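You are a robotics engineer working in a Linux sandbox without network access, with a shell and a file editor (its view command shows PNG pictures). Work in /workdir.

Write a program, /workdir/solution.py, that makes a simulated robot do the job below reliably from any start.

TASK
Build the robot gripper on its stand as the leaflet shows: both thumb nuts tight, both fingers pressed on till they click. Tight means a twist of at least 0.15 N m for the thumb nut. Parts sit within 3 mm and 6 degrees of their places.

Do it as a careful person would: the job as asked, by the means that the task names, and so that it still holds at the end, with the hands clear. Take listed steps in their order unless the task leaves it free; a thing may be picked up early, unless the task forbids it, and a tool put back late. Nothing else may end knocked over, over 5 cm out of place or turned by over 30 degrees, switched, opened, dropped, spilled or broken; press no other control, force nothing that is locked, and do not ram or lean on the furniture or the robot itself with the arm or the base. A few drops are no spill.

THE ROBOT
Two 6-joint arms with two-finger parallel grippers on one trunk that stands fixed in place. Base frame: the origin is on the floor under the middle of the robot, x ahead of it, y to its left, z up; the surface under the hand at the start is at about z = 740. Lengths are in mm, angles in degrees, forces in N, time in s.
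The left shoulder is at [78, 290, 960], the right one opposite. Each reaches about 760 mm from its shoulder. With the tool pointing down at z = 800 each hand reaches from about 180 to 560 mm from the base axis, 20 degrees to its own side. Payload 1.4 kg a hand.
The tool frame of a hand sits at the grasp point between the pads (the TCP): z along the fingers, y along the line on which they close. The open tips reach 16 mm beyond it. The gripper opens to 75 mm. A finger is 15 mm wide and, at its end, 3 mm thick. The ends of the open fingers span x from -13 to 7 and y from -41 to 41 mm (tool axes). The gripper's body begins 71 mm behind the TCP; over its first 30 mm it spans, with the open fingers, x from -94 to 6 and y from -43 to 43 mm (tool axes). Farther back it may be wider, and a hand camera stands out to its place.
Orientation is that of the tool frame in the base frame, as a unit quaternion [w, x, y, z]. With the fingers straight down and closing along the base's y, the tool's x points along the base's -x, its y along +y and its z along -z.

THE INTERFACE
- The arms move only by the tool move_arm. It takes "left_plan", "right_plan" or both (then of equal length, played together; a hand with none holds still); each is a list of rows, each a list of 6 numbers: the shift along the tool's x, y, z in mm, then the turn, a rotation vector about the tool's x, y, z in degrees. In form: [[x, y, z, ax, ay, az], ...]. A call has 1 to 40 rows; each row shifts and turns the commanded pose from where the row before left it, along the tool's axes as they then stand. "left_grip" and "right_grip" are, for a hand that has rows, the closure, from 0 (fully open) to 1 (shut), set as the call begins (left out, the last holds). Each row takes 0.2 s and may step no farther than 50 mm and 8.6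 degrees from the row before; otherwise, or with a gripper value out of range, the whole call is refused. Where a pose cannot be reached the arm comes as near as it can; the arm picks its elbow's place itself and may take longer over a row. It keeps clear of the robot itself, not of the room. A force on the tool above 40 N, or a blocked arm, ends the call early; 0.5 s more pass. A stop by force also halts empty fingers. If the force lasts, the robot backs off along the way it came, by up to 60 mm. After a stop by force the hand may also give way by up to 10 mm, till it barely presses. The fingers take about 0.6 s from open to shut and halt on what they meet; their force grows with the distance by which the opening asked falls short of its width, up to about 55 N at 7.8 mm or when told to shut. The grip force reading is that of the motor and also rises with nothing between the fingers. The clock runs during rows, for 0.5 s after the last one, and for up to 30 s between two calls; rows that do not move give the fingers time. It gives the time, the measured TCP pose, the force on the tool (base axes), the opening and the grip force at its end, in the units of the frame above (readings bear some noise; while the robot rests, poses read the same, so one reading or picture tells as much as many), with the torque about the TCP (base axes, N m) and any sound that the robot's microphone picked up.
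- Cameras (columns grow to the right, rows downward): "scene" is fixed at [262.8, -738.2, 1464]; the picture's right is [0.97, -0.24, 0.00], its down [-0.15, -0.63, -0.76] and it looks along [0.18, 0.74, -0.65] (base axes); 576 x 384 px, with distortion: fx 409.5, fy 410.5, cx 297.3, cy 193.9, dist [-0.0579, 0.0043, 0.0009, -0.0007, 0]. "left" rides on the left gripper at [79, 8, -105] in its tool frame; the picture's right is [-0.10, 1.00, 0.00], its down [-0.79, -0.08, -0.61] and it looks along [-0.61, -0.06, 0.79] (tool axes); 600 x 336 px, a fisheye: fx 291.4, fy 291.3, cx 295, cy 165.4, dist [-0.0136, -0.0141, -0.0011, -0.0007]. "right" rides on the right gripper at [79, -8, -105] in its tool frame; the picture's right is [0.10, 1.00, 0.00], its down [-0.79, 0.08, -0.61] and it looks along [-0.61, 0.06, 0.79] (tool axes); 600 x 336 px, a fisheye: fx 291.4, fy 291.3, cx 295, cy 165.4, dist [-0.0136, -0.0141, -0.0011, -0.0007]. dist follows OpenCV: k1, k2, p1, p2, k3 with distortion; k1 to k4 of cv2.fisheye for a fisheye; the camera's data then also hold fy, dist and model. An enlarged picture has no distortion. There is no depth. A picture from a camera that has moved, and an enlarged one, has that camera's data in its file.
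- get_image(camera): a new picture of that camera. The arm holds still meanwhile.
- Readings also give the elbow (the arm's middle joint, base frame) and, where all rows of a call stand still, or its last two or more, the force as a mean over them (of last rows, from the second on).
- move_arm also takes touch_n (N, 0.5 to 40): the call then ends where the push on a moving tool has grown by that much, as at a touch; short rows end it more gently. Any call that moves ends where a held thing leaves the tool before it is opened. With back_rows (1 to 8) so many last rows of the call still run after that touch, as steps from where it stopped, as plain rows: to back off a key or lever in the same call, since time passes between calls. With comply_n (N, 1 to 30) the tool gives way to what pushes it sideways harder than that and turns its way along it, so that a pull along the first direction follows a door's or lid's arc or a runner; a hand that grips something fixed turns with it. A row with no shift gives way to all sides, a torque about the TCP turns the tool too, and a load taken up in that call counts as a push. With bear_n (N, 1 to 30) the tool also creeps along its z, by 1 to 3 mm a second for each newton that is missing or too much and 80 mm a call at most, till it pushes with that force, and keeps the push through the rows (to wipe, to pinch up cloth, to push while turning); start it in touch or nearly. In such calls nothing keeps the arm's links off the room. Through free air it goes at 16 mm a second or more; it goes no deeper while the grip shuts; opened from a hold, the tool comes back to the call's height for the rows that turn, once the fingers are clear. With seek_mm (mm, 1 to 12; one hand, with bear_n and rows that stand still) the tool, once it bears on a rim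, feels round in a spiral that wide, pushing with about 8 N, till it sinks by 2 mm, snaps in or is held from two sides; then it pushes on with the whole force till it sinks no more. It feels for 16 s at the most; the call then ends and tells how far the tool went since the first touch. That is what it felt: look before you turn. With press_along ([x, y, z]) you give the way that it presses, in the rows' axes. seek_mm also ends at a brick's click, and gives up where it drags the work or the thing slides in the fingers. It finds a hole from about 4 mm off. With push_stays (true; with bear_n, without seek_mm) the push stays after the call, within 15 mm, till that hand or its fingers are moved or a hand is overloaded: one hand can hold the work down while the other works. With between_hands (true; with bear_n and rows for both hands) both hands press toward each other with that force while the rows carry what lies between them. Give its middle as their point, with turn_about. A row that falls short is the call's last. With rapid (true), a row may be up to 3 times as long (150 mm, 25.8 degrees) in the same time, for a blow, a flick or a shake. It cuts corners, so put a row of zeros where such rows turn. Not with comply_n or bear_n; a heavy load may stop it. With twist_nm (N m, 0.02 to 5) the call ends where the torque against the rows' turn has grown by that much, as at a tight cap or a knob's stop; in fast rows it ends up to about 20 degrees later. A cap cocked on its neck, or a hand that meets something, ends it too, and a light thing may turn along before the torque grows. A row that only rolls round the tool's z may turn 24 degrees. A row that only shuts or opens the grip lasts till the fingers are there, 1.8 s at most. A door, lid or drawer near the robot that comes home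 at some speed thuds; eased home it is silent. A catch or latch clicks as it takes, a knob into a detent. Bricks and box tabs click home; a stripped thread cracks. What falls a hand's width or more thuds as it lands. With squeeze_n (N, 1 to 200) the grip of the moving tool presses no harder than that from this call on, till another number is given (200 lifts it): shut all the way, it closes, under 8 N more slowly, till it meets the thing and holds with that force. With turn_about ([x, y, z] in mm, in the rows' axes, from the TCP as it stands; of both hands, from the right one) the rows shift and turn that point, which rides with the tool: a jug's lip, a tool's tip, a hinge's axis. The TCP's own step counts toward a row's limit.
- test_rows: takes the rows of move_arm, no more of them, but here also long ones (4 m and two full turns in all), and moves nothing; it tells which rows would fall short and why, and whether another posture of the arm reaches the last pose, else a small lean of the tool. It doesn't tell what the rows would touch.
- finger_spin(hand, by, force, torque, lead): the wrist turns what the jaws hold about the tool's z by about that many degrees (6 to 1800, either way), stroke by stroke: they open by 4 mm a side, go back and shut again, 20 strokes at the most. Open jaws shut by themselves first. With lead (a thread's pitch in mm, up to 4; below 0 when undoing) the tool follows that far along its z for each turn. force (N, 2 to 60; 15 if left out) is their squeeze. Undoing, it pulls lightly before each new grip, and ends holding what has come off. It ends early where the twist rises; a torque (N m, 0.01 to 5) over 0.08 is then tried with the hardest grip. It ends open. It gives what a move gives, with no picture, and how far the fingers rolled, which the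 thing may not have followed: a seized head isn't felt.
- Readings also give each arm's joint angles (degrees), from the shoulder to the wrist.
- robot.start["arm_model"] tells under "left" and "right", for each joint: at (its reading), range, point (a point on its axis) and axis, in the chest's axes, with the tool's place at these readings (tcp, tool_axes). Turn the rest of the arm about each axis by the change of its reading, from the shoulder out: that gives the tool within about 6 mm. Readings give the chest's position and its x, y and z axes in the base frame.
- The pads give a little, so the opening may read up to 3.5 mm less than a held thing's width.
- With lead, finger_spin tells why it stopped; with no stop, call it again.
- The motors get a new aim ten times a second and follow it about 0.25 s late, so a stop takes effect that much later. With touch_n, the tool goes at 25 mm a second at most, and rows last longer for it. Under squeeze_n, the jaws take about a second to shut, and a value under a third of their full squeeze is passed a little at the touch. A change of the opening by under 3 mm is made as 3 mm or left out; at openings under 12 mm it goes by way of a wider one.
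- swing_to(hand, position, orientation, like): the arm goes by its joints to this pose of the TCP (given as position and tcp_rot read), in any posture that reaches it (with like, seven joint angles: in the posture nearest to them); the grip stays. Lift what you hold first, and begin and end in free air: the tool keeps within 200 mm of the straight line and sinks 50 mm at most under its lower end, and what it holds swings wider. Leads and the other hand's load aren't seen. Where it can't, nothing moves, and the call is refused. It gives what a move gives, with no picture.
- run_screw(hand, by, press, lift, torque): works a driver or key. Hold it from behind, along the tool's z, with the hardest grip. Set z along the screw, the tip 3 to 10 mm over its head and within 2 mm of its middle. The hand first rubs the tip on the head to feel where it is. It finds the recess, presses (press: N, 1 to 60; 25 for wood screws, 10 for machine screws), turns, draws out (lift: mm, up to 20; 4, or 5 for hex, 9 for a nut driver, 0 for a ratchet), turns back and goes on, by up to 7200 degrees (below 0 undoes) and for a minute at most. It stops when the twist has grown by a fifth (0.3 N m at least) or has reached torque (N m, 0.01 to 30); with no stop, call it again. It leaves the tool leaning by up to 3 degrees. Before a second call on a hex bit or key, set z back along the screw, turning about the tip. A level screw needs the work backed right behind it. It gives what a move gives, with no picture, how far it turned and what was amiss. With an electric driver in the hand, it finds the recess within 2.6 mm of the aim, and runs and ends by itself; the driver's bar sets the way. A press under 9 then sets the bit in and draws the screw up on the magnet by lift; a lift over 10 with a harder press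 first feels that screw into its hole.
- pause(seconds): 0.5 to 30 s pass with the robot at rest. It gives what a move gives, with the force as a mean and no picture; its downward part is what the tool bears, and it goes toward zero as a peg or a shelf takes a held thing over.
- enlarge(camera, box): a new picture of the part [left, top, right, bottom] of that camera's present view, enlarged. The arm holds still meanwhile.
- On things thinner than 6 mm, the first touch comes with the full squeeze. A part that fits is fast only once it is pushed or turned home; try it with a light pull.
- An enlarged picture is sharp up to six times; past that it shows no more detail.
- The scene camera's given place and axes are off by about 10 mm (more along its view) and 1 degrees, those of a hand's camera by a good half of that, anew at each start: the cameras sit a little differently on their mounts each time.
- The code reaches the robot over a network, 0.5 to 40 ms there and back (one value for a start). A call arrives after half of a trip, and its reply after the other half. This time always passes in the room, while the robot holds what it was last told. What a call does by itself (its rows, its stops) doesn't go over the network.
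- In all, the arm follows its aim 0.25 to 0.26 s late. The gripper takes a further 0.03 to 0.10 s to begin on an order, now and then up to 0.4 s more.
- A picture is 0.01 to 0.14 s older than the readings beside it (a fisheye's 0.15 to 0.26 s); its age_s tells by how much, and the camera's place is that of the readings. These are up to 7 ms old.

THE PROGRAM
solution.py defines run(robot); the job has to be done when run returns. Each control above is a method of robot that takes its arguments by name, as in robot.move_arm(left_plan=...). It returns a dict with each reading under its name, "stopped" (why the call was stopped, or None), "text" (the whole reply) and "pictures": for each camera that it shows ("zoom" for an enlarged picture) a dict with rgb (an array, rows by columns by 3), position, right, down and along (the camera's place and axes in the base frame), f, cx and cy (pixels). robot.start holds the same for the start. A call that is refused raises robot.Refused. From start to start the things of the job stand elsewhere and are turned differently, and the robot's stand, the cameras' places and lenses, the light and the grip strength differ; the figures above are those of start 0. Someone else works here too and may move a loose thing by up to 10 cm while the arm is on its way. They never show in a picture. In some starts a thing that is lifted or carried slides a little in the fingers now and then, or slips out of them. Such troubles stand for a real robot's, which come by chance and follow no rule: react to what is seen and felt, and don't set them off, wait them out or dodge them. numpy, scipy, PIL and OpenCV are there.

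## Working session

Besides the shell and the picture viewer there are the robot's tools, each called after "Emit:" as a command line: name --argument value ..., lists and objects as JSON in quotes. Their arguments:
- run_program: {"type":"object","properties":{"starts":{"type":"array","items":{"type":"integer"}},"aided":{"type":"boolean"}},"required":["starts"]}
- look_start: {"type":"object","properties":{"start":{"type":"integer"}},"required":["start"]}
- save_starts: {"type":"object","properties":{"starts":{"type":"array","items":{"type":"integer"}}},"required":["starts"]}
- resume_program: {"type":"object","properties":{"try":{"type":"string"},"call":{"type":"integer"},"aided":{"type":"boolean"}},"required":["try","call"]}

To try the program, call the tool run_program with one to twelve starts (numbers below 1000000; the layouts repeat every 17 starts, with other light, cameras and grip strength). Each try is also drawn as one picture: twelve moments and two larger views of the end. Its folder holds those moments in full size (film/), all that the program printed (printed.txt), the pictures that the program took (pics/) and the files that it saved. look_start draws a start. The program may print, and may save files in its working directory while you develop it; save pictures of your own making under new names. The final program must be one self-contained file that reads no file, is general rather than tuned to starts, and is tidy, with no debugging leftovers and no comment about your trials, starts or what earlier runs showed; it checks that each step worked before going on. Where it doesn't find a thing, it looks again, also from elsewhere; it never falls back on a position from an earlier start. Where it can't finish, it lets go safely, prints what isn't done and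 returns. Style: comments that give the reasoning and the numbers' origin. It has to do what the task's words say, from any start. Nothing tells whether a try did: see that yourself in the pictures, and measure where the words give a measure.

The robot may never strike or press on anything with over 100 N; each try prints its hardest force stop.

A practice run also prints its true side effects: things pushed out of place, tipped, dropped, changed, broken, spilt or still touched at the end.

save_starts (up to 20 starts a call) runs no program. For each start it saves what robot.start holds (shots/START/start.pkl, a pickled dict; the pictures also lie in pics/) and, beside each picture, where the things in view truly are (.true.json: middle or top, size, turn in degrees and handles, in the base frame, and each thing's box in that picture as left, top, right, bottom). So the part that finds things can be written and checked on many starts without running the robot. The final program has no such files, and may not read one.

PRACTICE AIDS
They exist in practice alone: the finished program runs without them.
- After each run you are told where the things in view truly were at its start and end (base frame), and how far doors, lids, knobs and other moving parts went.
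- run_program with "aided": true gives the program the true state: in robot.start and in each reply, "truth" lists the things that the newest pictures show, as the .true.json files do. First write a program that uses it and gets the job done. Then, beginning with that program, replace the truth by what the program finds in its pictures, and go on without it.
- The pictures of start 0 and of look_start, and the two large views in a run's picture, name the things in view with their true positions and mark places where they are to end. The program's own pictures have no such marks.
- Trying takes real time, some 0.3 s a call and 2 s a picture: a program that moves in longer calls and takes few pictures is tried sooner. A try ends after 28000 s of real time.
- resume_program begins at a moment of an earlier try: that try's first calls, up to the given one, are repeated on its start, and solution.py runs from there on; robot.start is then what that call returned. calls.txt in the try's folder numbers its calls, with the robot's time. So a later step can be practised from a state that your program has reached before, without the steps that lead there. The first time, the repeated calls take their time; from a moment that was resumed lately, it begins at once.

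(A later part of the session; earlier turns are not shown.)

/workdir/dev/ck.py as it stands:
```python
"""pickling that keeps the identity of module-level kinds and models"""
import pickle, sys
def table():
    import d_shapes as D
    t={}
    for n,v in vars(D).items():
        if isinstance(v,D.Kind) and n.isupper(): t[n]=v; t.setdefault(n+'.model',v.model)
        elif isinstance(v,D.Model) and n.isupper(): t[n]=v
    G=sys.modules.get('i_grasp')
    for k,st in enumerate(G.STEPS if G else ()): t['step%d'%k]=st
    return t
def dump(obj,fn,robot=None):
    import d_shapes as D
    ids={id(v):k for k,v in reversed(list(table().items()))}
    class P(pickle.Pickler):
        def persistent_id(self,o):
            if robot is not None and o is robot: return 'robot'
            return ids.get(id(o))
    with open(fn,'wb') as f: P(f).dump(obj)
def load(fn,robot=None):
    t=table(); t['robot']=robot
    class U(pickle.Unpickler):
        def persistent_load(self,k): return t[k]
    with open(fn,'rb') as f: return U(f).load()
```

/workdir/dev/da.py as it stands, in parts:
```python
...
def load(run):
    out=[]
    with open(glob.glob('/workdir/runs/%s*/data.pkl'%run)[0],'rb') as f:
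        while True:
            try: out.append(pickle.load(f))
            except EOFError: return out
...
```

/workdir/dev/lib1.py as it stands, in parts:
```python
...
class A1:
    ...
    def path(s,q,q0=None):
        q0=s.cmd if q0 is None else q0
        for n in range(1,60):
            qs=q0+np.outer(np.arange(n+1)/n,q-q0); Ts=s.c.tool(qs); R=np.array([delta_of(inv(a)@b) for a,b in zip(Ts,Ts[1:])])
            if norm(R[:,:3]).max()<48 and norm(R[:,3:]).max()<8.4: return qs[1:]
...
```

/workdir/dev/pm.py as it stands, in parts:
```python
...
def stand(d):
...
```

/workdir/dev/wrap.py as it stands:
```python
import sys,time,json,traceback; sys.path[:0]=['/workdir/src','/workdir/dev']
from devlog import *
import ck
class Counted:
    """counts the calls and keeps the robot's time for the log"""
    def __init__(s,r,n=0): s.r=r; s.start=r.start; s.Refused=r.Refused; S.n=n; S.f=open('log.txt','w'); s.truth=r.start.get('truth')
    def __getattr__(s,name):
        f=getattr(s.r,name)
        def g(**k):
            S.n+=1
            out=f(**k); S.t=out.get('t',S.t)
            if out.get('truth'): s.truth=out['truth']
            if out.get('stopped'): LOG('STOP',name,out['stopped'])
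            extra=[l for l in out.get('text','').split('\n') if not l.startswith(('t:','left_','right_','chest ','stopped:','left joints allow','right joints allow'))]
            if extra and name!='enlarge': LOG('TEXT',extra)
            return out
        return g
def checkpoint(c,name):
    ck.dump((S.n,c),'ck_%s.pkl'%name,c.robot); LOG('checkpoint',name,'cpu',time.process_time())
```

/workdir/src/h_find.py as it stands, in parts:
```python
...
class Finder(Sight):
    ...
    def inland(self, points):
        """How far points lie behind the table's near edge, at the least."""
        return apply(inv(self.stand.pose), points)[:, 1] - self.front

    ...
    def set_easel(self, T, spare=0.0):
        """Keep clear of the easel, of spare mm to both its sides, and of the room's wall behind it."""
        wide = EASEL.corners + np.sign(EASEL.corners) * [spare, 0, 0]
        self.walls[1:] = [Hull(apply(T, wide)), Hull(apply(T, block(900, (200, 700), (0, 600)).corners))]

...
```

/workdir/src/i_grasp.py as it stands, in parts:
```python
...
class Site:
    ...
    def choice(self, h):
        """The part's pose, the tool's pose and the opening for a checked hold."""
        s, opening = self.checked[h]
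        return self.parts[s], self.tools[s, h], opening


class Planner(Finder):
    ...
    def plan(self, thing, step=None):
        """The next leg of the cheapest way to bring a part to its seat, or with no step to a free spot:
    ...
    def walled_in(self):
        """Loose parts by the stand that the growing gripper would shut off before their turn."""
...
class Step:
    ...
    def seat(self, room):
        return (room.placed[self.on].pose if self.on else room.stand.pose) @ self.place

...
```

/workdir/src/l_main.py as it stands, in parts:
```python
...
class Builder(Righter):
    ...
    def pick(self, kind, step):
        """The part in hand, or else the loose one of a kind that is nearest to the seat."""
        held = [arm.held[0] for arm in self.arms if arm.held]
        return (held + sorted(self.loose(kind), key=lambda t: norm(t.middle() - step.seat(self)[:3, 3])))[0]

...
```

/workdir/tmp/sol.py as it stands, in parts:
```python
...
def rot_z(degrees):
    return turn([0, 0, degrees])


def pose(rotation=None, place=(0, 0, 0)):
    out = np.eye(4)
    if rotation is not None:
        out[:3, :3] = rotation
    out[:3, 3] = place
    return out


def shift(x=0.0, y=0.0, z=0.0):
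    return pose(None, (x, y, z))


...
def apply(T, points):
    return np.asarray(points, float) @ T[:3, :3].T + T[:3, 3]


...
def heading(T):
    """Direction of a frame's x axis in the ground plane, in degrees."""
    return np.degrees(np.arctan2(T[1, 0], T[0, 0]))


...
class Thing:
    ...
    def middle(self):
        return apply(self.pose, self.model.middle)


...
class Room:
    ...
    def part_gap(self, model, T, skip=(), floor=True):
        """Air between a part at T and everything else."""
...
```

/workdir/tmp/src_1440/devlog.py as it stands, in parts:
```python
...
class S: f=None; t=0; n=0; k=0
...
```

```bash
cd /workdir; cat src/j_work.py
```

```text
from i_grasp import *


# ----------------------------------------------------------------------------------------------
# Taking parts up and setting them down.
# ----------------------------------------------------------------------------------------------

SQUEEZE = 35  # N: holds the heaviest part at any lean, and is far from crushing any
SLIDES = np.array(list(product(np.arange(-21, 22, 1.5), [0], np.arange(-12, 25, 1.5))))  # as far as the jaws still hold
RIVAL_ODDS = 1.2  # the wrong way round gets a fifth of the right one's evidence, but for a pad up to all of it


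class Handler(Planner):
    def __init__(self, robot):
        super().__init__(robot)
        self.last_seen = None  # where a part went missing
        self.fallen = set()  # the kinds of which one has gone missing, and may lie any way up since

    def locate(self, arm, thing, reach, spread, rivals=()):
        """Correct a part's pose by a close picture. Halts if the part is gone, or lies as a rival pose has it."""
        model, found = thing.model, []
        picture = arm.picture(thing.middle(), model.radius + reach + 6)
        hiders, back, weight = self.hiders(picture, [thing]), inv(picture.pose), np.array(spread[:3]) ** -2.0
        for W in [thing.pose, *rivals]:
            middle = apply(back @ W, model.middle)
            change, _ = best_shift(picture, [(model, back @ W)], reach * picture.f / middle[2], hiders, coarse=4)
            # Of the places on that line of sight, take the one that the spread makes likeliest.
            ray, to_eye = (picture.pose[:3, :3] @ v for v in (apply(change, middle), -middle))
            slid = to_eye - ray * (ray @ (weight * to_eye)) / (ray @ (weight * ray))
            W, result = settle(picture, model, shift(*slid) @ W, hiders, spread, (14, 7, 3))
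            found.append((*judge(picture, model, back @ W, hiders, result), W))
        k = np.argmax([f[0] / (RIVAL_ODDS if k else 1) for k, f in enumerate(found)])
        known, (_, likely, W) = [thing.pose, *rivals][k], found[k]
        LOG(' locate', k, [round(f[0]) for f in found], likely, delta_of(inv(known) @ W))  # dev
        KEEP('locate ' + thing.kind.name, picture, [(model, back @ W)] + hiders)  # dev
        if likely < (0.33 if model.radius > 60 else 0.2):  # a long part that has slid aside still matches in places
            self.lose(thing, "the %s is not where it was")
        # The picture gives the part against the hand, so the arm is corrected rather than the table's height.
        arm.chain = arm.chain.moved(shift(0, 0, (apply(known, model.middle) - apply(W, model.middle))[2]))
        thing.pose = self.level(thing, known, W)
        if k:
            raise Halt("the %s lies the other way round" % thing.kind.name)

    def rivals(self, thing):
        """The poses that a part's own may be mistaken for: end for end. Only one that has fallen may be
        upside down or, if it is a pad, which is nearly as wide as it is long, turned by a quarter."""
        kind, found = thing.kind, []
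        foot = apply(thing.pose, kind.model.skin())[:, 2].min()
        for angle, half in product(range(0, 360, 90 if kind is PAD else 180), (0, 180)):
            flipped = thing.pose[:3, :3] @ rot_z(half) @ rot_x(angle)
            rest = max(kind.rests, key=lambda rest: rest[2, :3] @ flipped[2])
            if rest[2, :3] @ flipped[2] > 0.97 and (angle + half > 0 if kind.period == 360 else angle and kind in self.fallen):
                W = pose(rot_z(heading(pose(flipped) @ inv(rest)))) @ rest
                found.append(shift(*(thing.middle() - apply(W, kind.model.middle))[:2], foot) @ W)
        return found

    def grip(self, thing, h, site):
        """Shut the jaws on a part. It is looked at on the way down and again between the jaws, as it may have
        been moved. Gives its pose in the tool's frame in case the jaws have not squared it."""
        arm, true_hold, width = site.arm, site.holds.tools[h], site.holds.widths[h]
        part, tool, opening = site.choice(h)
        hold, closing = inv(thing.pose) @ tool, (inv(thing.pose) @ part @ true_hold)[:3, 1]
        self.travel(arm, arm.chain.joints(tool @ shift(0, 0, -STANDOFF)), opening, rest=0)
        arm.find_aim()
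        self.locate(arm, thing, 10, [4, 4, 2, 0.7, 0.7, 5], self.rivals(thing))
        arm.glide(thing.pose @ hold, 16, rest=2)
        for attempt in range(3):
            if arm.lost_aim:
                raise Halt("the %s hand met something" % arm.side)
            self.locate(arm, thing, 5, [2, 2, 1.2, 0.5, 0.5, 3])
            now, goal = arm.tool(), thing.pose @ hold
            miss = delta_of(inv(now) @ goal)
            LOG(' at grip', miss)  # dev
            if miss[2] > 10:
                raise Halt("the %s hand has landed on something" % arm.side)
            if attempt == 2 or (np.abs(miss) < [2, 1.3, 2, 4, 6, 4]).all():
                break
            arm.nudge(now[:3, 3], (miss.reshape(2, 3) @ now[:3, :3].T).ravel(), np.repeat([0.7, 2.0], 3))
        arm.wait(6, opening=0, squeeze_n=SQUEEZE)
        LOG(' shut', arm.width, width, arm.reply[arm.side + '_grasp_force'])  # dev
        if not width - 4.7 < arm.width < width + 2.3 + site.skewed[site.checked[h][0]] / 4:
            arm.wait(2, opening)
            self.lose(thing, "the jaws missed the %s, and may have upset it")
        # The jaws have centred the part, and squared it with their faces unless friction has kept it askew.
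        askew = inv(arm.tool()) @ thing.pose
        square = about(PINCH, np.r_[0, 0, 0, np.degrees(np.cross(askew[:3, :3] @ closing, Y))]) @ askew
        square, askew = (shift(0, -apply(G @ hold, PINCH)[1], 0) @ G for G in (square, askew))
        arm.held, arm.span, self.fresh_grip = (thing, square), width, True
        return askew

    def fetch(self, thing, h, site):
        """Take a part up."""
        askew = self.grip(thing, h, site)
        self.lift(site.arm, 28)
        site.arm.forget_fix()
        self.weigh_up(site.arm, [askew] if site.skewed[site.checked[h][0]] else [])

    def lift(self, arm, height):
        """Raise a hand straight up, as far toward a height as it can go."""
        for up in np.linspace(height, 0, 5)[:-1]:
            if arm.margin(arm.chain.joints(shift(0, 0, up) @ arm.tool())) > 1:
                return arm.glide(shift(0, 0, up) @ arm.tool(), 9, rest=2)

    def level(self, thing, known, W):
        """A measured pose, with the height and the lean of a known one. A round part that stands upright
        keeps its heading, too."""
        round_one = not thing.kind.period and abs(known[2, 2]) > 0.9
        level = pose(rot_z(0 if round_one else heading(W @ inv(known)))) @ known
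        return shift(*(apply(W, thing.model.middle) - apply(level, thing.model.middle)) * [1, 1, 0]) @ level

    def nearest_turn(self, kind, A, B):
        """Of the turns that leave a part as it is, the one that brings B nearest to A."""
        M = A[:2, :3] @ B[:2, :3].T
        angle = np.degrees(np.arctan2(M[1, 0] - M[0, 1], M[0, 0] + M[1, 1]))
        return pose(rot_z(angle - wrap(angle, kind.period) if kind.period else angle))

    def weigh_up(self, arm, others=()):
        """Measure how a part sits in the jaws. It can have slid along them and swung about their axis."""
        self.check_hold(arm)
        thing, G = arm.held
        model = thing.model
        picture = arm.picture(apply(arm.tool() @ G, model.middle), model.radius + 20)
        hiders, eye = self.hiders(picture, [thing]), inv(arm.mount())

        def fitted(guess):
            result = fit([(picture, model, hiders)], lambda v: [eye @ about(PINCH, v) @ guess], [1.3, 0.8, 1.3, 2, 2, 2])
            guess = about(PINCH, result.values) @ guess
            return (*judge(picture, model, eye @ guess, hiders, result), guess)

        near, far = [], []
        for guess in (G, *others):
            change, _ = best_shift(picture, [(model, eye @ guess)], 3 * picture.f / 140, hiders, coarse=4)
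            moved = apply(inv(eye) @ change @ eye @ guess, model.middle) - apply(guess, model.middle)
            near += [fitted(guess), fitted(shift(*moved * [1, 0, 1]) @ guess)]
        for swing in range(-48, 49, 4):
            guess = about(PINCH, [0, 0, 0, 0, swing, 0]) @ G
            slide, score = best_slide(picture, model, eye @ guess, SLIDES @ eye[:3, :3].T, hiders)
            slide = slide @ eye[:3, :3]
            far.append((score, 1 + (norm(slide) / 30) ** 2 + (swing / 40) ** 2, shift(*slide) @ guess))
        far = [(odds, *fitted(guess)) for _, odds, guess in sorted(far, key=lambda f: -f[0] / f[1])[:4]]
        # One view tells little about depth and swing, least of all of a pad, which shows only its outline.
        # So a part counts as slipped only if that explains the picture clearly better.
        evidence, likely, best = max(near, key=lambda f: f[0])
        slipped = [f for f in far if f[1] > f[0] * evidence and f[2] > likely * (1.35 if thing.kind is PAD else 1.1)]
        if slipped:
            _, _, likely, best = max(slipped, key=lambda f: f[1] / f[0])
        LOG(' in hand', likely, delta_of(shift(*-PINCH) @ best @ inv(G) @ shift(*PINCH)), arm.width, 'slipped' * bool(slipped))  # dev
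        KEEP('hand ' + thing.kind.name, picture, [(model, eye @ best)] + hiders)  # dev
        if likely > 0.24:
            arm.held = thing, best

    def check_hold(self, arm):
        """Jaws that have shut further than the part's width allows have lost it."""
        if arm.width < arm.span - min(5, 0.85 * arm.span):
            thing, G = arm.held
            thing.pose, arm.held = arm.tool() @ G, None
            self.lose(thing, "the %s slipped from the jaws")

    def lose(self, thing, why):
        """Take a part off the map; it has to be looked for before the work goes on."""
        self.things = [t for t in self.things if t is not thing]
        self.last_seen = thing.middle()
        self.fallen.add(thing.kind)
        raise Halt(why % thing.kind.name)

    def retreat(self, arm):
        """Draw an open hand away, upward or backward, whichever leaves more air."""
        start, ways = arm.tool(), []
        for share in (0.0, 0.5, 1.0):
            way = unit(share * -start[:3, 2] + (1 - share) * Z)
            for length in (60, 40, 20):
                line = [shift(*way * s) @ start for s in np.linspace(0, length, 6)[1:]]
                if arm.margin(arm.chain.joints(line[-1])) > 1:
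                    gaps = [self.hand_gap(T, arm.width) for T in line]
                    ways.append((min(min(gaps), 5) + 0.05 * gaps[-1], line[-1]))
                    break
        if ways:
            arm.glide(max(ways, key=lambda w: w[0])[1], 14, rest=1)

    def set_down(self, arm, part, opening):
        """Put the part in hand on the table and let go."""
        thing = arm.held[0]
        self.travel(arm, arm.chain.joints(shift(0, 0, 28) @ part @ inv(arm.held[1])), rest=0)
        self.weigh_up(arm)
        tool = part @ inv(arm.held[1])
        tool = shift(0, 0, max(0.0, self.table + 1 - apply(tool, hand_corners(opening))[:, 2].min())) @ tool
        # 2 mm more than the arm's model asks for makes sure that it touches; the arm gives way.
        arm.glide(shift(0, 0, -2) @ tool, 9, free=False)
        self.check_hold(arm)
        arm.relax()
        arm.wait(2, opening)
        arm.held, thing.pose = None, part
        self.retreat(arm)

    def put_away(self, arm):
        """Lower a part that fits no plan onto a free spot, as nearly at rest as the hand can get it.
        It settles as it will, so it has to be looked for afterwards."""
        (thing, G), opening, ways = arm.held, min(arm.span + 14, OPEN), []
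        for spot, angle, slant in product(self.free_spots(thing), range(0, 360, 30), range(-60, 61, 10)):
            T = pose(rot_z(angle) @ rot_y(180 + slant))
            foot = apply(T @ G, thing.model.corners)[:, 2].min()
            fall = max(0.0, foot + 2.5 - apply(T, hand_corners(opening))[:, 2].min())
            T = shift(*spot - [*apply(T @ G, thing.model.middle)[:2], foot - fall]) @ T
            askew = min(norm(rest[2, :3] - (T @ G)[2, :3]) for rest in thing.kind.rests)
            if self.inland(apply(T @ G, thing.model.corners)).min() > 10:
                ways.append((6 * askew + fall / 4 + (slant / 45) ** 2 + norm(spot - arm.tool()[:3, 3]) / 300, T))
        for _, T in sorted(ways, key=lambda way: way[0]):
            q = arm.chain.joints(np.array([T, shift(0, 0, 30) @ T]))
            if (arm.margin(q).min() > 5 and self.link_gap(arm, q[0]) > 8 and self.hand_gap(T, opening, floor=False) > 5
                    and self.part_gap(thing.model, T @ G, floor=False) > 8):
                self.set_down(arm, T @ G, opening)
                self.lose(thing, "the %s had to be put down")
        raise Stuck("there is no place to put the %s down" % thing.kind.name)


# ----------------------------------------------------------------------------------------------
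# Fitting parts. The hand's own camera and the other hand's watch the part and its seat from two
# sides, which takes the arm's errors out and gives the depth that one camera lacks.
# ----------------------------------------------------------------------------------------------

GATE = 3.3, 6.5  # a part is lined up between these heights over its lead-in


class Fitter(Handler):
    pictures = ()  # the newest ones of the assembly

    def assembly(self, skip=()):
        return [t for t in self.things if (t.built or t is self.stand) and t not in skip]

    def sees(self, arm, point):
        """Whether a point lies in the part of a camera's view that its jaws leave free."""
        x, y, z = apply(inv(arm.camera()), point)
        return abs(x) < 0.5 * z and -0.45 * z < y < 0.03 * z and z < 480

    def post_watcher(self, arm, tools, thing, part, anew=False):
        """Put the other hand where its camera sees a part at its rim, across the working camera's view;
        anew: from another side than it does now."""
        watcher = self.other(arm)
        foot = thing.model.skin()[thing.model.skin()[:, 2] < 10]
        marks = apply(part, foot[self.random.choice(len(foot), 40)])
        focus, busy = marks.mean(0), [arm.chain.joints(T) for T in tools]
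        q, eyes = self.viewpoints(watcher, focus, (200, 460), (12, 50), aside=(-20, 20), above=(4, 22), count=8000)
        if self.sees(watcher, focus):
            q, eyes = np.vstack([q, watcher.joints()]), np.vstack([eyes, watcher.camera()[:3, 3]])
        across = unit(focus - eyes) @ unit(focus - (tools[0] @ arm.mount())[:3, 3])
        costs = 5 * across ** 2 + norm(focus - eyes) / 150 + 0.3 * self.effort(watcher, q)
        costs += 12 * anew * np.maximum(unit(focus - eyes) @ unit(focus - watcher.camera()[:3, 3]) - 0.6, 0)
        hand = hand_model(round(arm.width))
        balls, radii = arm_balls(arm, busy[0])[np.r_[2:9, -2, -1], None], BALL_RADII[np.r_[2:9, -2, -1], None]

        def hidden(eye):
            rays = marks - eye
            share = np.clip(((balls - eye) * rays).sum(-1) / (rays * rays).sum(-1), 0, 1)
< truncated lines 254-313 >
... t in things}))
        return max(found, key=lambda f: f[0], default=(0, {}))[1]

    def refit(self, thing, group, centre, slip, guesses, to_beat=-1.0):
        """The fit for observe(), from the known poses or from guesses. It is adopted if its count of matched
        edge points beats a number. Gives that count, and the worst share of a part that is well in view."""
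        arms, holder = [picture.arm for picture in self.pictures], self.holder(thing)
        start = {t: guesses.get(t, self.where(t)) for t in [thing] + group}
        steady = [t for t in self.assembly([thing]) if t.kind not in LOOSE]
        owners = list(product(range(len(arms)), [thing] + group[-1:] + steady))
        terms = [(self.pictures[k], t.model, self.hiders(self.pictures[k], [t])) for k, t in owners]
        stack = {t: s.nominal(self) for s, t in self.placed.items() if t.kind in STACKED}
        # What may be off, and by about how much: each arm, the part, the loose parts under it, each stacked part.
        spread = [([0.7] * 3 + [0.1] * 3) if arm.fixed else ([2.5] * 3 + [0.4] * 3) for arm in arms]
        spread += [slip * np.array([1.5, 0.5, 1.5, 1, 2, 1] if holder else [1, 1, 1, 2, 2, 2]), [1.2, 0.6, 0.3, 2, 1, 1.5]]
        spread += [[0.4, 0.4, 0.3]] * len(stack)
        tool, n = holder and holder.tool(), len(arms)

        def changes(v):
            *fixes, own, lower = v[:6 * n + 12].reshape(-1, 6)
            fixes = [about(centre, six) for six in fixes]
            moved = {t: W @ pose(rot_z(a), (x, y, 0)) for (t, W), (x, y, a) in zip(stack.items(), v[6 * n + 12:].reshape(-1, 3))}
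            moved.update({t: start[group[0]] @ delta(lower) @ inv(start[group[0]]) @ start[t] for t in group})
            if holder:
                moved[thing] = fixes[arms.index(holder)] @ tool @ about(PINCH, own) @ inv(tool) @ start[thing]
            else:
                moved[thing] = about(apply(start[thing], thing.model.middle), own) @ start[thing]
            return fixes, moved

        def places(v):
            fixes, moved = changes(v)
            backs = [inv(fix @ picture.pose) for fix, picture in zip(fixes, self.pictures)]
            return [backs[k] @ moved.get(t, t.pose) for k, t in owners]

        result = fit(terms, places, np.concatenate(spread), (16, 8, 3), 6.0)
        own = [(count, share) for (_, t), count, share in zip(owners, result.counts, result.shares) if t in start]
        score = sum(count * share for count, share in own)
        LOG('  observe' if to_beat < 0 else '  resought %.0f/%.0f' % (score, to_beat), ['%s:%d/%.2f' % (t.kind.name[:4] if t.kind else 'stand', c, s) for (_, t), c, s in zip(owners, result.counts, result.shares) if c > 25], result.values[6 * n:6 * n + 6 + 6 * bool(group)].round(1), result.values[-3:].round(1))  # dev
        if score > to_beat:
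            fixes, moved = changes(result.values)
            for k, picture in enumerate(self.pictures): KEEP('observe ' + thing.kind.name, picture, [(t.model, T) for (j, t), T in zip(owners, places(result.values)) if j == k] + self.hiders(picture, [t for _, t in owners]))  # dev
            for picture, arm, fix in zip(self.pictures, arms, fixes):
                arm.chain, arm.fixed = arm.chain.moved(fix), True
                picture.pose = arm.camera()
            for t, W in moved.items():
                t.pose = W
            if holder:
                holder.held = thing, inv(holder.tool()) @ thing.pose
        return score, min([share for count, share in own if count > 40], default=1.0)

    def best_guess(self, thing, guesses):
        """Of some poses of a part, the one that the newest pictures bear out best after a fit, and how well."""
        terms = [(picture, thing.model, self.hiders(picture, [thing])) for picture in self.pictures]
        found = []
        for W in guesses:
            seen = lambda v: [inv(picture.pose) @ about(apply(W, thing.model.middle), v) @ W for picture in self.pictures]
            result = fit(terms, seen, [1.2, 1.2, 1.2, 2.5, 2.5, 2.5], (10, 5, 3))
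            tinted = [likeness(picture, thing.model, T, hiders)[0] for (picture, _, hiders), T in zip(terms, seen(result.values))]
            score = np.dot(result.counts, np.multiply(result.shares, tinted)) / (sum(result.counts) + 10)
            found.append((self.pictures[0].pose @ seen(result.values)[0], score))
        LOG('  guesses', [f[1] for f in found])  # dev
        return max(enumerate(found), key=lambda f: f[1][1] * (1.15 if f[0] == 0 else 1))[1]

    def offset(self, thing, step):
        """The seat, turned as the part is, and the part's miss: shift of its foot and turn, in base axes."""
        W, seat = self.where(thing), step.seat(self)
        seat = seat @ self.nearest_turn(thing.kind, inv(seat) @ W, np.eye(4))
        return seat, np.r_[W[:3, 3] - seat[:3, 3], turn_of(W[:3, :3] @ seat[:3, :3].T)]

    def line_up(self, arm, cameras, step, aside):
        """Bring the part in hand to the gate, shifted aside by a little. From there it is dipped in by the
        shoulder alone, as other joints would first have to cross their dead bands. The gate lies on the
        arc that passes through the middle of the lead-in, 1 mm under the rim."""
        thing = arm.held[0]
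        length = max(np.abs(thing.model.corners[:, :2]).max(), 1)
        tolerance = np.array([0.4 * step.play] * 2 + [1.2] + [min(1.0, 35 / length)] * 2
                             + [np.degrees(0.4 * step.play / length) if thing.kind.period else 2])
        seen, nudges, entry = False, 0, step.rim - 1
        for attempt in range(24):
            seat, miss = self.offset(thing, step)
            point = seat[:3, 3] + miss[:3]
            arc = arm.chain.jacobian(arm.joints(), point)[:3, 1]
            miss[:3] -= aside + entry * seat[:3, 2] + arc / arc[2] * np.clip(miss[2] - entry, *GATE)
            LOG('  gate', miss)  # dev
            if norm(miss[:3]) > 6 or norm(miss[3:]) > 5:
                arm.glide(about(point, -miss + [0, 0, 1.5, 0, 0, 0]) @ arm.tool(), 12, rest=1)
                arm.relax()
                seen = False
            elif not seen:
                self.observe(cameras, thing, step)
                seen = True
            elif (np.abs(miss) < (1.2 + 0.06 * attempt) * tolerance).all() or not arm.nudge(point, -miss, tolerance):
                if nudges < 1:
                    break
                seen, nudges = False, -2
            else:
                nudges += 1
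            self.check_hold(arm)

    def dip(self, arm, step):
        """Lower the part in hand from the gate to just past its rim. Tells whether it went that far."""
        thing, q = arm.held[0], arm.joints()
        seat, miss = self.offset(thing, step)
        fall, height = arm.chain.jacobian(q, seat[:3, 3] + miss[:3])[2, 1], max(step.rim - 5.5, -2)
        arm.follow(q + np.outer([0.4, 0.7, 1], [0, (height - miss[2]) / fall, 0, 0, 0, 0]), free=False)
        self.check_hold(arm)
        LOG('  dip to', height, self.offset(thing, step)[1], arm.force)  # dev
        return self.offset(thing, step)[1][2] < height + 3

    def wriggle(self, arm, step):
        """Rubber sticks on a bevel under a straight push, and slides once it is rubbed. So keep the push up and
        roll the hand to and fro, but only till the part has passed its rim. Tells whether it has."""
        aim, passed = arm.aim, False
        for roll in np.outer([6, -6, 8, -8, 5, -5], np.eye(6)[5]):
            if not passed and arm.margin(arm.joints() + 1.3 * roll) > 0:
                if not arm.send([aim + roll] * 2):
                    return False
                passed = self.offset(arm.held[0], step)[1][2] < step.rim - 2.8
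                LOG('  wriggle', roll[5], self.offset(arm.held[0], step)[1][2])  # dev
        return arm.send([aim] * 2) and passed

    def sink(self, arm, step, height):
        """Lower the part in hand straight toward a height over its seat. Gives the height that it reached."""
        thing = arm.held[0]
        arm.follow(arm.straight(self.offset(thing, step)[0] @ shift(0, 0, height) @ inv(arm.held[1])), free=False)
        self.check_hold(arm)
        LOG('  sink to', height, self.offset(thing, step)[1], arm.force)  # dev
        return self.offset(thing, step)[1][2]

    def press(self, arm, cameras, step):
        """Push the part in hand home: a finger till it snaps, any other part till it is down."""
        thing, seat = arm.held[0], step.seat(self)
        point = apply(seat, step.socket)
        for force in (14, 20, 26, 32) if step.click else (6, 12):
            if arm.snapped if step.click else self.offset(thing, step)[1][2] < 1.0:
                break
            arm.wait(1, squeeze_n=200)
            arm.push(point, -force * Z)
            arm.relax(2)
            self.check_hold(arm)
            self.observe(cameras, thing, step)
            LOG('  pressed', force, arm.snapped, self.offset(thing, step)[1])  # dev
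            if arm.lost_aim:
                arm.find_aim()

    def slide(self, step, finger):
        """How far a finger, and with it its rack, lies from its place along the rack's channel, as a shift."""
        along = self.stand.pose[:3, 0]
        return along * (along @ (apply(self.where(finger), step.socket) - apply(step.nominal(self), step.socket)))

    def slide_back(self, arm, cameras, step):
        """A rack slides easily in its channel. Move it back to its place by the finger in hand."""
        thing = arm.held[0]
        for excess in (1.1, 1.4, 1.8, 2.2):  # the play between the parts takes up some of each move
            miss = self.slide(step, thing)
            LOG('  rack off by', miss)  # dev
            if norm(miss) < 1.0:
                break
            before = self.where(thing)
            arm.glide(shift(*-miss * min(excess, 1 + 2 / norm(miss))) @ arm.tool(), 3, free=False)
            arm.relax()
            for lower in self.under(step):
                lower.pose = shift(*unit(miss) * (unit(miss) @ (self.where(thing) - before)[:3, 3])) @ lower.pose
            self.observe(cameras, thing, step)

    def insert(self, arm, cameras, step, drop, tries):
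        """Line the part in hand up and lower it, till it has passed its rim. Gives the least height reached.
        It goes down in stages, as the arm presses the harder the farther its aim lies beyond a stop."""
        thing, aside, lowest = arm.held[0], np.zeros(3), np.inf
        for _ in range(tries):
            self.line_up(arm, cameras, step, aside)
            stages = sorted({max(drop - 2, step.rim - 11), drop - 2}, reverse=True)
            for stage in stages if self.dip(arm, step) or thing.kind not in CAPS or self.wriggle(arm, step) else ():
                if self.sink(arm, step, stage) > stage + 3.5:
                    break
            self.observe(cameras, thing, step)
            seat, miss = self.offset(thing, step)
            LOG(' down', miss)  # dev
            lowest = min(lowest, miss[2])
            if lowest < step.past(drop):
                return lowest
            # Where it has stuck tells on which side it caught.
            aside = np.clip(aside - 0.4 * (miss[:3] - miss[2] * seat[:3, 2]) * [1, 1, 0], -0.6, 0.6)
            arm.find_aim()
            self.lift(arm, step.rim + 5 - miss[2])
        self.lift(arm, 8)
        return lowest

    def fit_part(self, arm, step, part, opening):
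        """Put the part in hand into its seat, let go, and see whether it sits."""
        thing = arm.held[0]
        over = lambda height: shift(0, 0, height) @ part @ inv(arm.held[1])
        watch = lambda anew=False: self.post_watcher(arm, [over(step.rim + 3), over(step.clear + 6)], thing,
                                                     shift(0, 0, step.rim + 3) @ part, anew)
        watcher = watch()
        self.travel(arm, arm.chain.joints(over(step.clear + 6)), rest=0)
        cameras = [arm] + (watcher if watcher and self.sees(watcher[0], part[:3, 3]) else watch())
        arm.find_aim()
        self.weigh_up(arm)
        self.observe([arm], thing, step, 1.5)
        arm.snapped, drop = False, step.drop(inv(arm.held[1]), arm.span)
        lowest = self.insert(arm, cameras, step, drop, 3)
        if lowest >= step.past(drop):
            cameras = [arm] + watch(anew=True)
            lowest = min(lowest, self.insert(arm, cameras, step, drop, 4))
        if lowest >= step.past(drop):
            if thing.kind is PAD and PAD in self.fallen and lowest > step.rim - 1.3:
                # Its ends look much alike, and this one doesn't even go over the finger's bevel.
                arm.held = thing, arm.held[1] @ about(PAD.model.middle, np.r_[0, 0, 0, 180 * X])
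            raise Halt("the %s won't go in" % thing.kind.name)
        if drop == 0:
            self.press(arm, cameras, step)
        if step.click:
            if not arm.snapped and not self.holds_fast(arm, cameras, step):
                raise Halt("the finger hasn't clicked")
            self.slide_back(arm, cameras, step)
        arm.relax()
        arm.wait(2, opening)
        seat, miss = self.offset(thing, step)
        arm.held, thing.pose = None, shift(*miss[:2], 0) @ seat
        self.retreat(arm)
        self.check_seat(cameras, thing, step, miss[2])

    def holds_fast(self, arm, cameras, step):
        """Try a light pull on the part in hand."""
        arm.push(apply(step.seat(self), step.socket), 4 * Z)
        arm.relax(2)
        self.observe(cameras, arm.held[0], step)
        return self.offset(arm.held[0], step)[1][2] < 0.8

    def check_seat(self, cameras, thing, step, height, least=0.12):
        """See whether a part that was let go at a height has got to its seat. If it hasn't by a second
        look from elsewhere either, it counts as loose again."""
        start = thing.pose
        # The task allows 3 mm and 6 degrees; two cameras measure to about 0.5 mm and 1 degree.
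        for second, limit in enumerate((2.2, 2.5)):
            if second:
                thing.pose = start
                cameras = self.watch_with_both(thing)
            self.observe(cameras, thing, step, 1.5)
            thing.pose, score = self.best_guess(thing, [shift(0, 0, up) @ thing.pose for up in np.arange(0, max(height, 0) + 1.5, 3)])
            seat, miss = self.offset(thing, step)
            LOG('SEATED', thing.kind.name, miss, score)  # dev
            if score >= least and norm(miss[:3]) < limit + (len(cameras) < 2) and norm(miss[3:]) < 5.5:
                thing.built, self.placed[step] = True, thing
                # Whichever of its equal turns it has, the next part goes on as the leaflet shows.
                thing.pose = shift(*miss[:2], 0) @ (step.seat(self) if thing.kind.period else seat) @ pose(rot_z(miss[5]))
                return
        if score < least:
            self.lose(thing, "the %s is not to be seen in its seat")
        raise Halt("the %s doesn't sit right" % thing.kind.name)
```

```bash
cd /workdir/dev; cat > synth.py <<'EOF'
"""random layouts, planner only"""
from wrap import *
from l_main import *
import io,devlog,time
R={'motor':(244,598,-232,471,620),'board':(437,645,117,351,600),'capacitor':(218,571,-200,449,600),'shell':(228,693,84,507,660),'deck':(268,600,-24,498,600),'pinion':(225,600,-124,498,620),
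'cover':(413,640,-455,-186,580),'rack':(203,650,-59,600,660),'pad':(210,702,-576,13,680),'mast':(440,650,70,305,610),'camera':(202,620,-511,154,620),'nut':(234,650,-511,244,660),'finger':(234,695,-372,188,690)}
def key(t): return next(k for k in R if k in t.kind.name)
seed=int(sys.argv[1])
for trial in range(int(sys.argv[2])):
    rng=np.random.default_rng(seed*1000+trial)
    n,c=ck.load('/workdir/runs/050_start%d/ck_found.pkl'%rng.choice([114,116,118,120,123,124])); c.__class__=Builder; c.shunned=[]; c.placed={}; c.doubted=False
    c.stand.pose[:2,3]=rng.uniform(415,565),rng.uniform(-95,55)
    old=c.things; c.things=[t for t in old if t is c.stand]
    for t in sorted([t for t in old if t.kind],key=lambda t:-t.model.radius):
        x0,x1,y0,y1,rm=R[key(t)]
        for k in range(2000):
            p=np.array([rng.uniform(x0,x1),rng.uniform(y0,y1)]); r=np.hypot(p[0]-78,abs(p[1])-290)
            if r>rm or (k<300 and rng.random()>(r/rm)**2): continue
            a=rng.uniform(-126,-55)-heading(t.pose) if False else (rng.uniform(-12,12) if t.kind in (BOARD,MAST,COVER) else rng.uniform(-180,180))
            W=pose(rot_z(a))@t.pose; W=shift(*(p-apply(W,t.model.middle)[:2]),0)@W
            if c.part_gap(t.model,W,[],floor=False)>18 and c.wall_ok(W) if hasattr(c,'wall_ok') else c.part_gap(t.model,W,[],floor=False)>18: break
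        t.pose=W; c.things.append(t)
    t0=time.time(); w=c.walled_in(); print('trial',seed,trial,c.stand.pose[:2,3].round(),'walled',w,round(time.time()-t0,1),flush=True)
    for step in [None]*len(w)+STEPS:
        t0=time.time(); t=c.pick(step.kind,step) if step else w.pop(); devlog.S.f=io.StringIO()
        p=t.middle(); info=(t.kind.name,p[:2].round(),round(np.hypot(p[0]-78,abs(p[1])-290)),round(heading(t.pose)))
        try: c.plan(t,step); h,b=devlog.S.path[-1]; l=devlog.S.f.getvalue()[17:-1]
        except Halt as e:
            print('  FAIL',info,'step' if step else 'aside',flush=True); l=''
            ck.dump((n,c),'/workdir/tmp/synth_%d_%d_%s.pkl'%(seed,trial,key(t)))
        if l and (float(l.split('/')[1].split()[1])>25): print('  ',l,info,round(time.time()-t0,1),flush=True)
        if step: t.pose=step.seat(c); t.built=True; c.placed[step]=t
        elif l: t.pose=b.choice(h)[0]
EOF
timeout 200 env PYTHONPATH=. python synth.py 1 1; grep -n "walls" ../src/*.py | head -20
```

```text
../src/f_space.py:96:        self.walls = [block((-200, 125), 420, (0, 1000))]  # the robot's trunk and shoulder beam
../src/f_space.py:110:        """Air between a hand and the table, the walls and the things."""
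../src/f_space.py:112:        gap = min([FAR] + [wall.depth(corners).min() for wall in self.walls])
../src/f_space.py:127:        gap = min([FAR] + [wall.depth(corners).min() for wall in self.walls])
../src/f_space.py:146:        gap = min([FAR, (balls[:, 2] - radii).min() - self.table] + [(w.depth(balls) - radii).min() for w in self.walls[1:]])
../src/h_find.py:75:                and min(wall.depth(place[None])[0] for wall in self.walls) > 0)
../src/h_find.py:99:        self.walls[1:] = [Hull(apply(T, wide)), Hull(apply(T, block(900, (200, 700), (0, 600)).corners))]
../src/h_find.py:294:        return [p for p in places if self.walls[1].depth(p + [0, 0, 5]) > -20]
../src/i_grasp.py:156:                          + [wall.depth(grid) - 40 for wall in self.walls] + [self.inland(grid) + 20], 0)
../src/l_main.py:24:            places = [spot] + [p for p in ring if self.walls[1].depth(p + [0, 0, 5]) > 0 and p[0] > 180] + sorted(places, key=lambda p: norm(p - spot))Traceback (most recent call last):
  File "/workdir/dev/synth.py", line 3, in <module>
    from l_main import *
  File "/workdir/src/l_main.py", line 1, in <module>
    from k_tilt import *
  File "/workdir/src/k_tilt.py", line 1, in <module>
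    from k_screw import *
  File "/workdir/src/k_screw.py", line 1, in <module>
    from j_work import *
  File "/workdir/src/j_work.py", line 1, in <module>
    from i_grasp import *
  File "/workdir/src/i_grasp.py", line 1, in <module>
    from h_find import *
  File "/workdir/src/h_find.py", line 1, in <module>
    from g_look import *
  File "/workdir/src/g_look.py", line 1, in <module>
    from f_space import *
  File "/workdir/src/f_space.py", line 1, in <module>
    from e_arm import *
  File "/workdir/src/e_arm.py", line 1, in <module>
    from d_shapes import *
  File "/workdir/src/d_shapes.py", line 1, in <module>
    from c_chain import *
  File "/workdir/src/c_chain.py", line 1, in <module>
    from b_fit import *
  File "/workdir/src/b_fit.py", line 1, in <module>
    from a_geom import *
  File "/workdir/src/a_geom.py", line 1, in <module>
    import cv2
ModuleNotFoundError: No module named 'cv2'
```

```bash
cd /workdir/dev; python - <<'EOF'
s=open('synth.py').read()
s=s.replace("    c.stand.pose[:2,3]=rng.uniform(415,565),rng.uniform(-95,55)\n","    was=c.stand.pose.copy(); c.stand.pose[:2,3]=rng.uniform(415,565),rng.uniform(-95,55); c.easel=c.stand.pose@inv(was)@c.easel; c.set_easel(c.easel,5)\n")
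s=s.replace("if c.part_gap(t.model,W,[],floor=False)>18 and c.wall_ok(W) if hasattr(c,'wall_ok') else c.part_gap(t.model,W,[],floor=False)>18: break","if c.part_gap(t.model,W,[],floor=False)>18: break")
s=s.replace("    t0=time.time(); w=c.walled_in()","    c.front=0.; c.front=min(c.inland(apply(t.pose,t.model.corners)).min() for t in c.things)\n    t0=time.time(); w=c.walled_in()")
open('synth.py','w').write(s)
EOF
time timeout 500 python synth.py 1 1; python - <<'EOF'
import sys; sys.path[:0]=['/workdir/src','/workdir/dev']
from l_main import *
import ck
n,c=ck.load('/workdir/runs/050_start114/ck_found.pkl')
for t in c.things: print(t.kind.name if t.kind else t.model is REST, t.middle().round(), round(heading(t.pose)))
EOF
```

```text
trial 1 0 [506. -24.] walled [] 0.2
  FAIL ('finger', array([642., 152.]), 581, 62) step
False [403. -94. 799.] -90
capacitor [389.  17. 754.] 0
motor [344. 121. 768.] 0
deck [312. -27. 748.] 76
rack [289. 393. 756.] -51
thumb nut [529.  10. 748.] 0
driver board [536. 124. 763.] -78
mast [546.  74. 775.] -78
False [541. 100. 748.] -78
rack [475. 228. 756.] -143
finger [ 416. -238.  747.] 162
thumb nut [ 285. -204.  748.] 0
finger [ 267. -375.  747.] 161
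cover [ 441. -426.  760.] 120
True [ 441. -426.  748.] 120
pinion [ 500. -124.  749.] 15
shell [227. 152. 762.] 113
finger pad [ 293. -575.  752.] 30
finger pad [ 325. -255.  752.] 153
camera [ 203. -244.  752.] -4
real	0m6.457s
user	0m6.974s
sys	0m0.110s
```

```bash
cd /workdir/dev; sed -i 's/rng.uniform(415,565)/rng.uniform(400,565)/' synth.py; nohup nice python synth.py 2 80 > ../tmp/synth2.txt 2>&1 &
sleep 1
```

```text
(no output)
```

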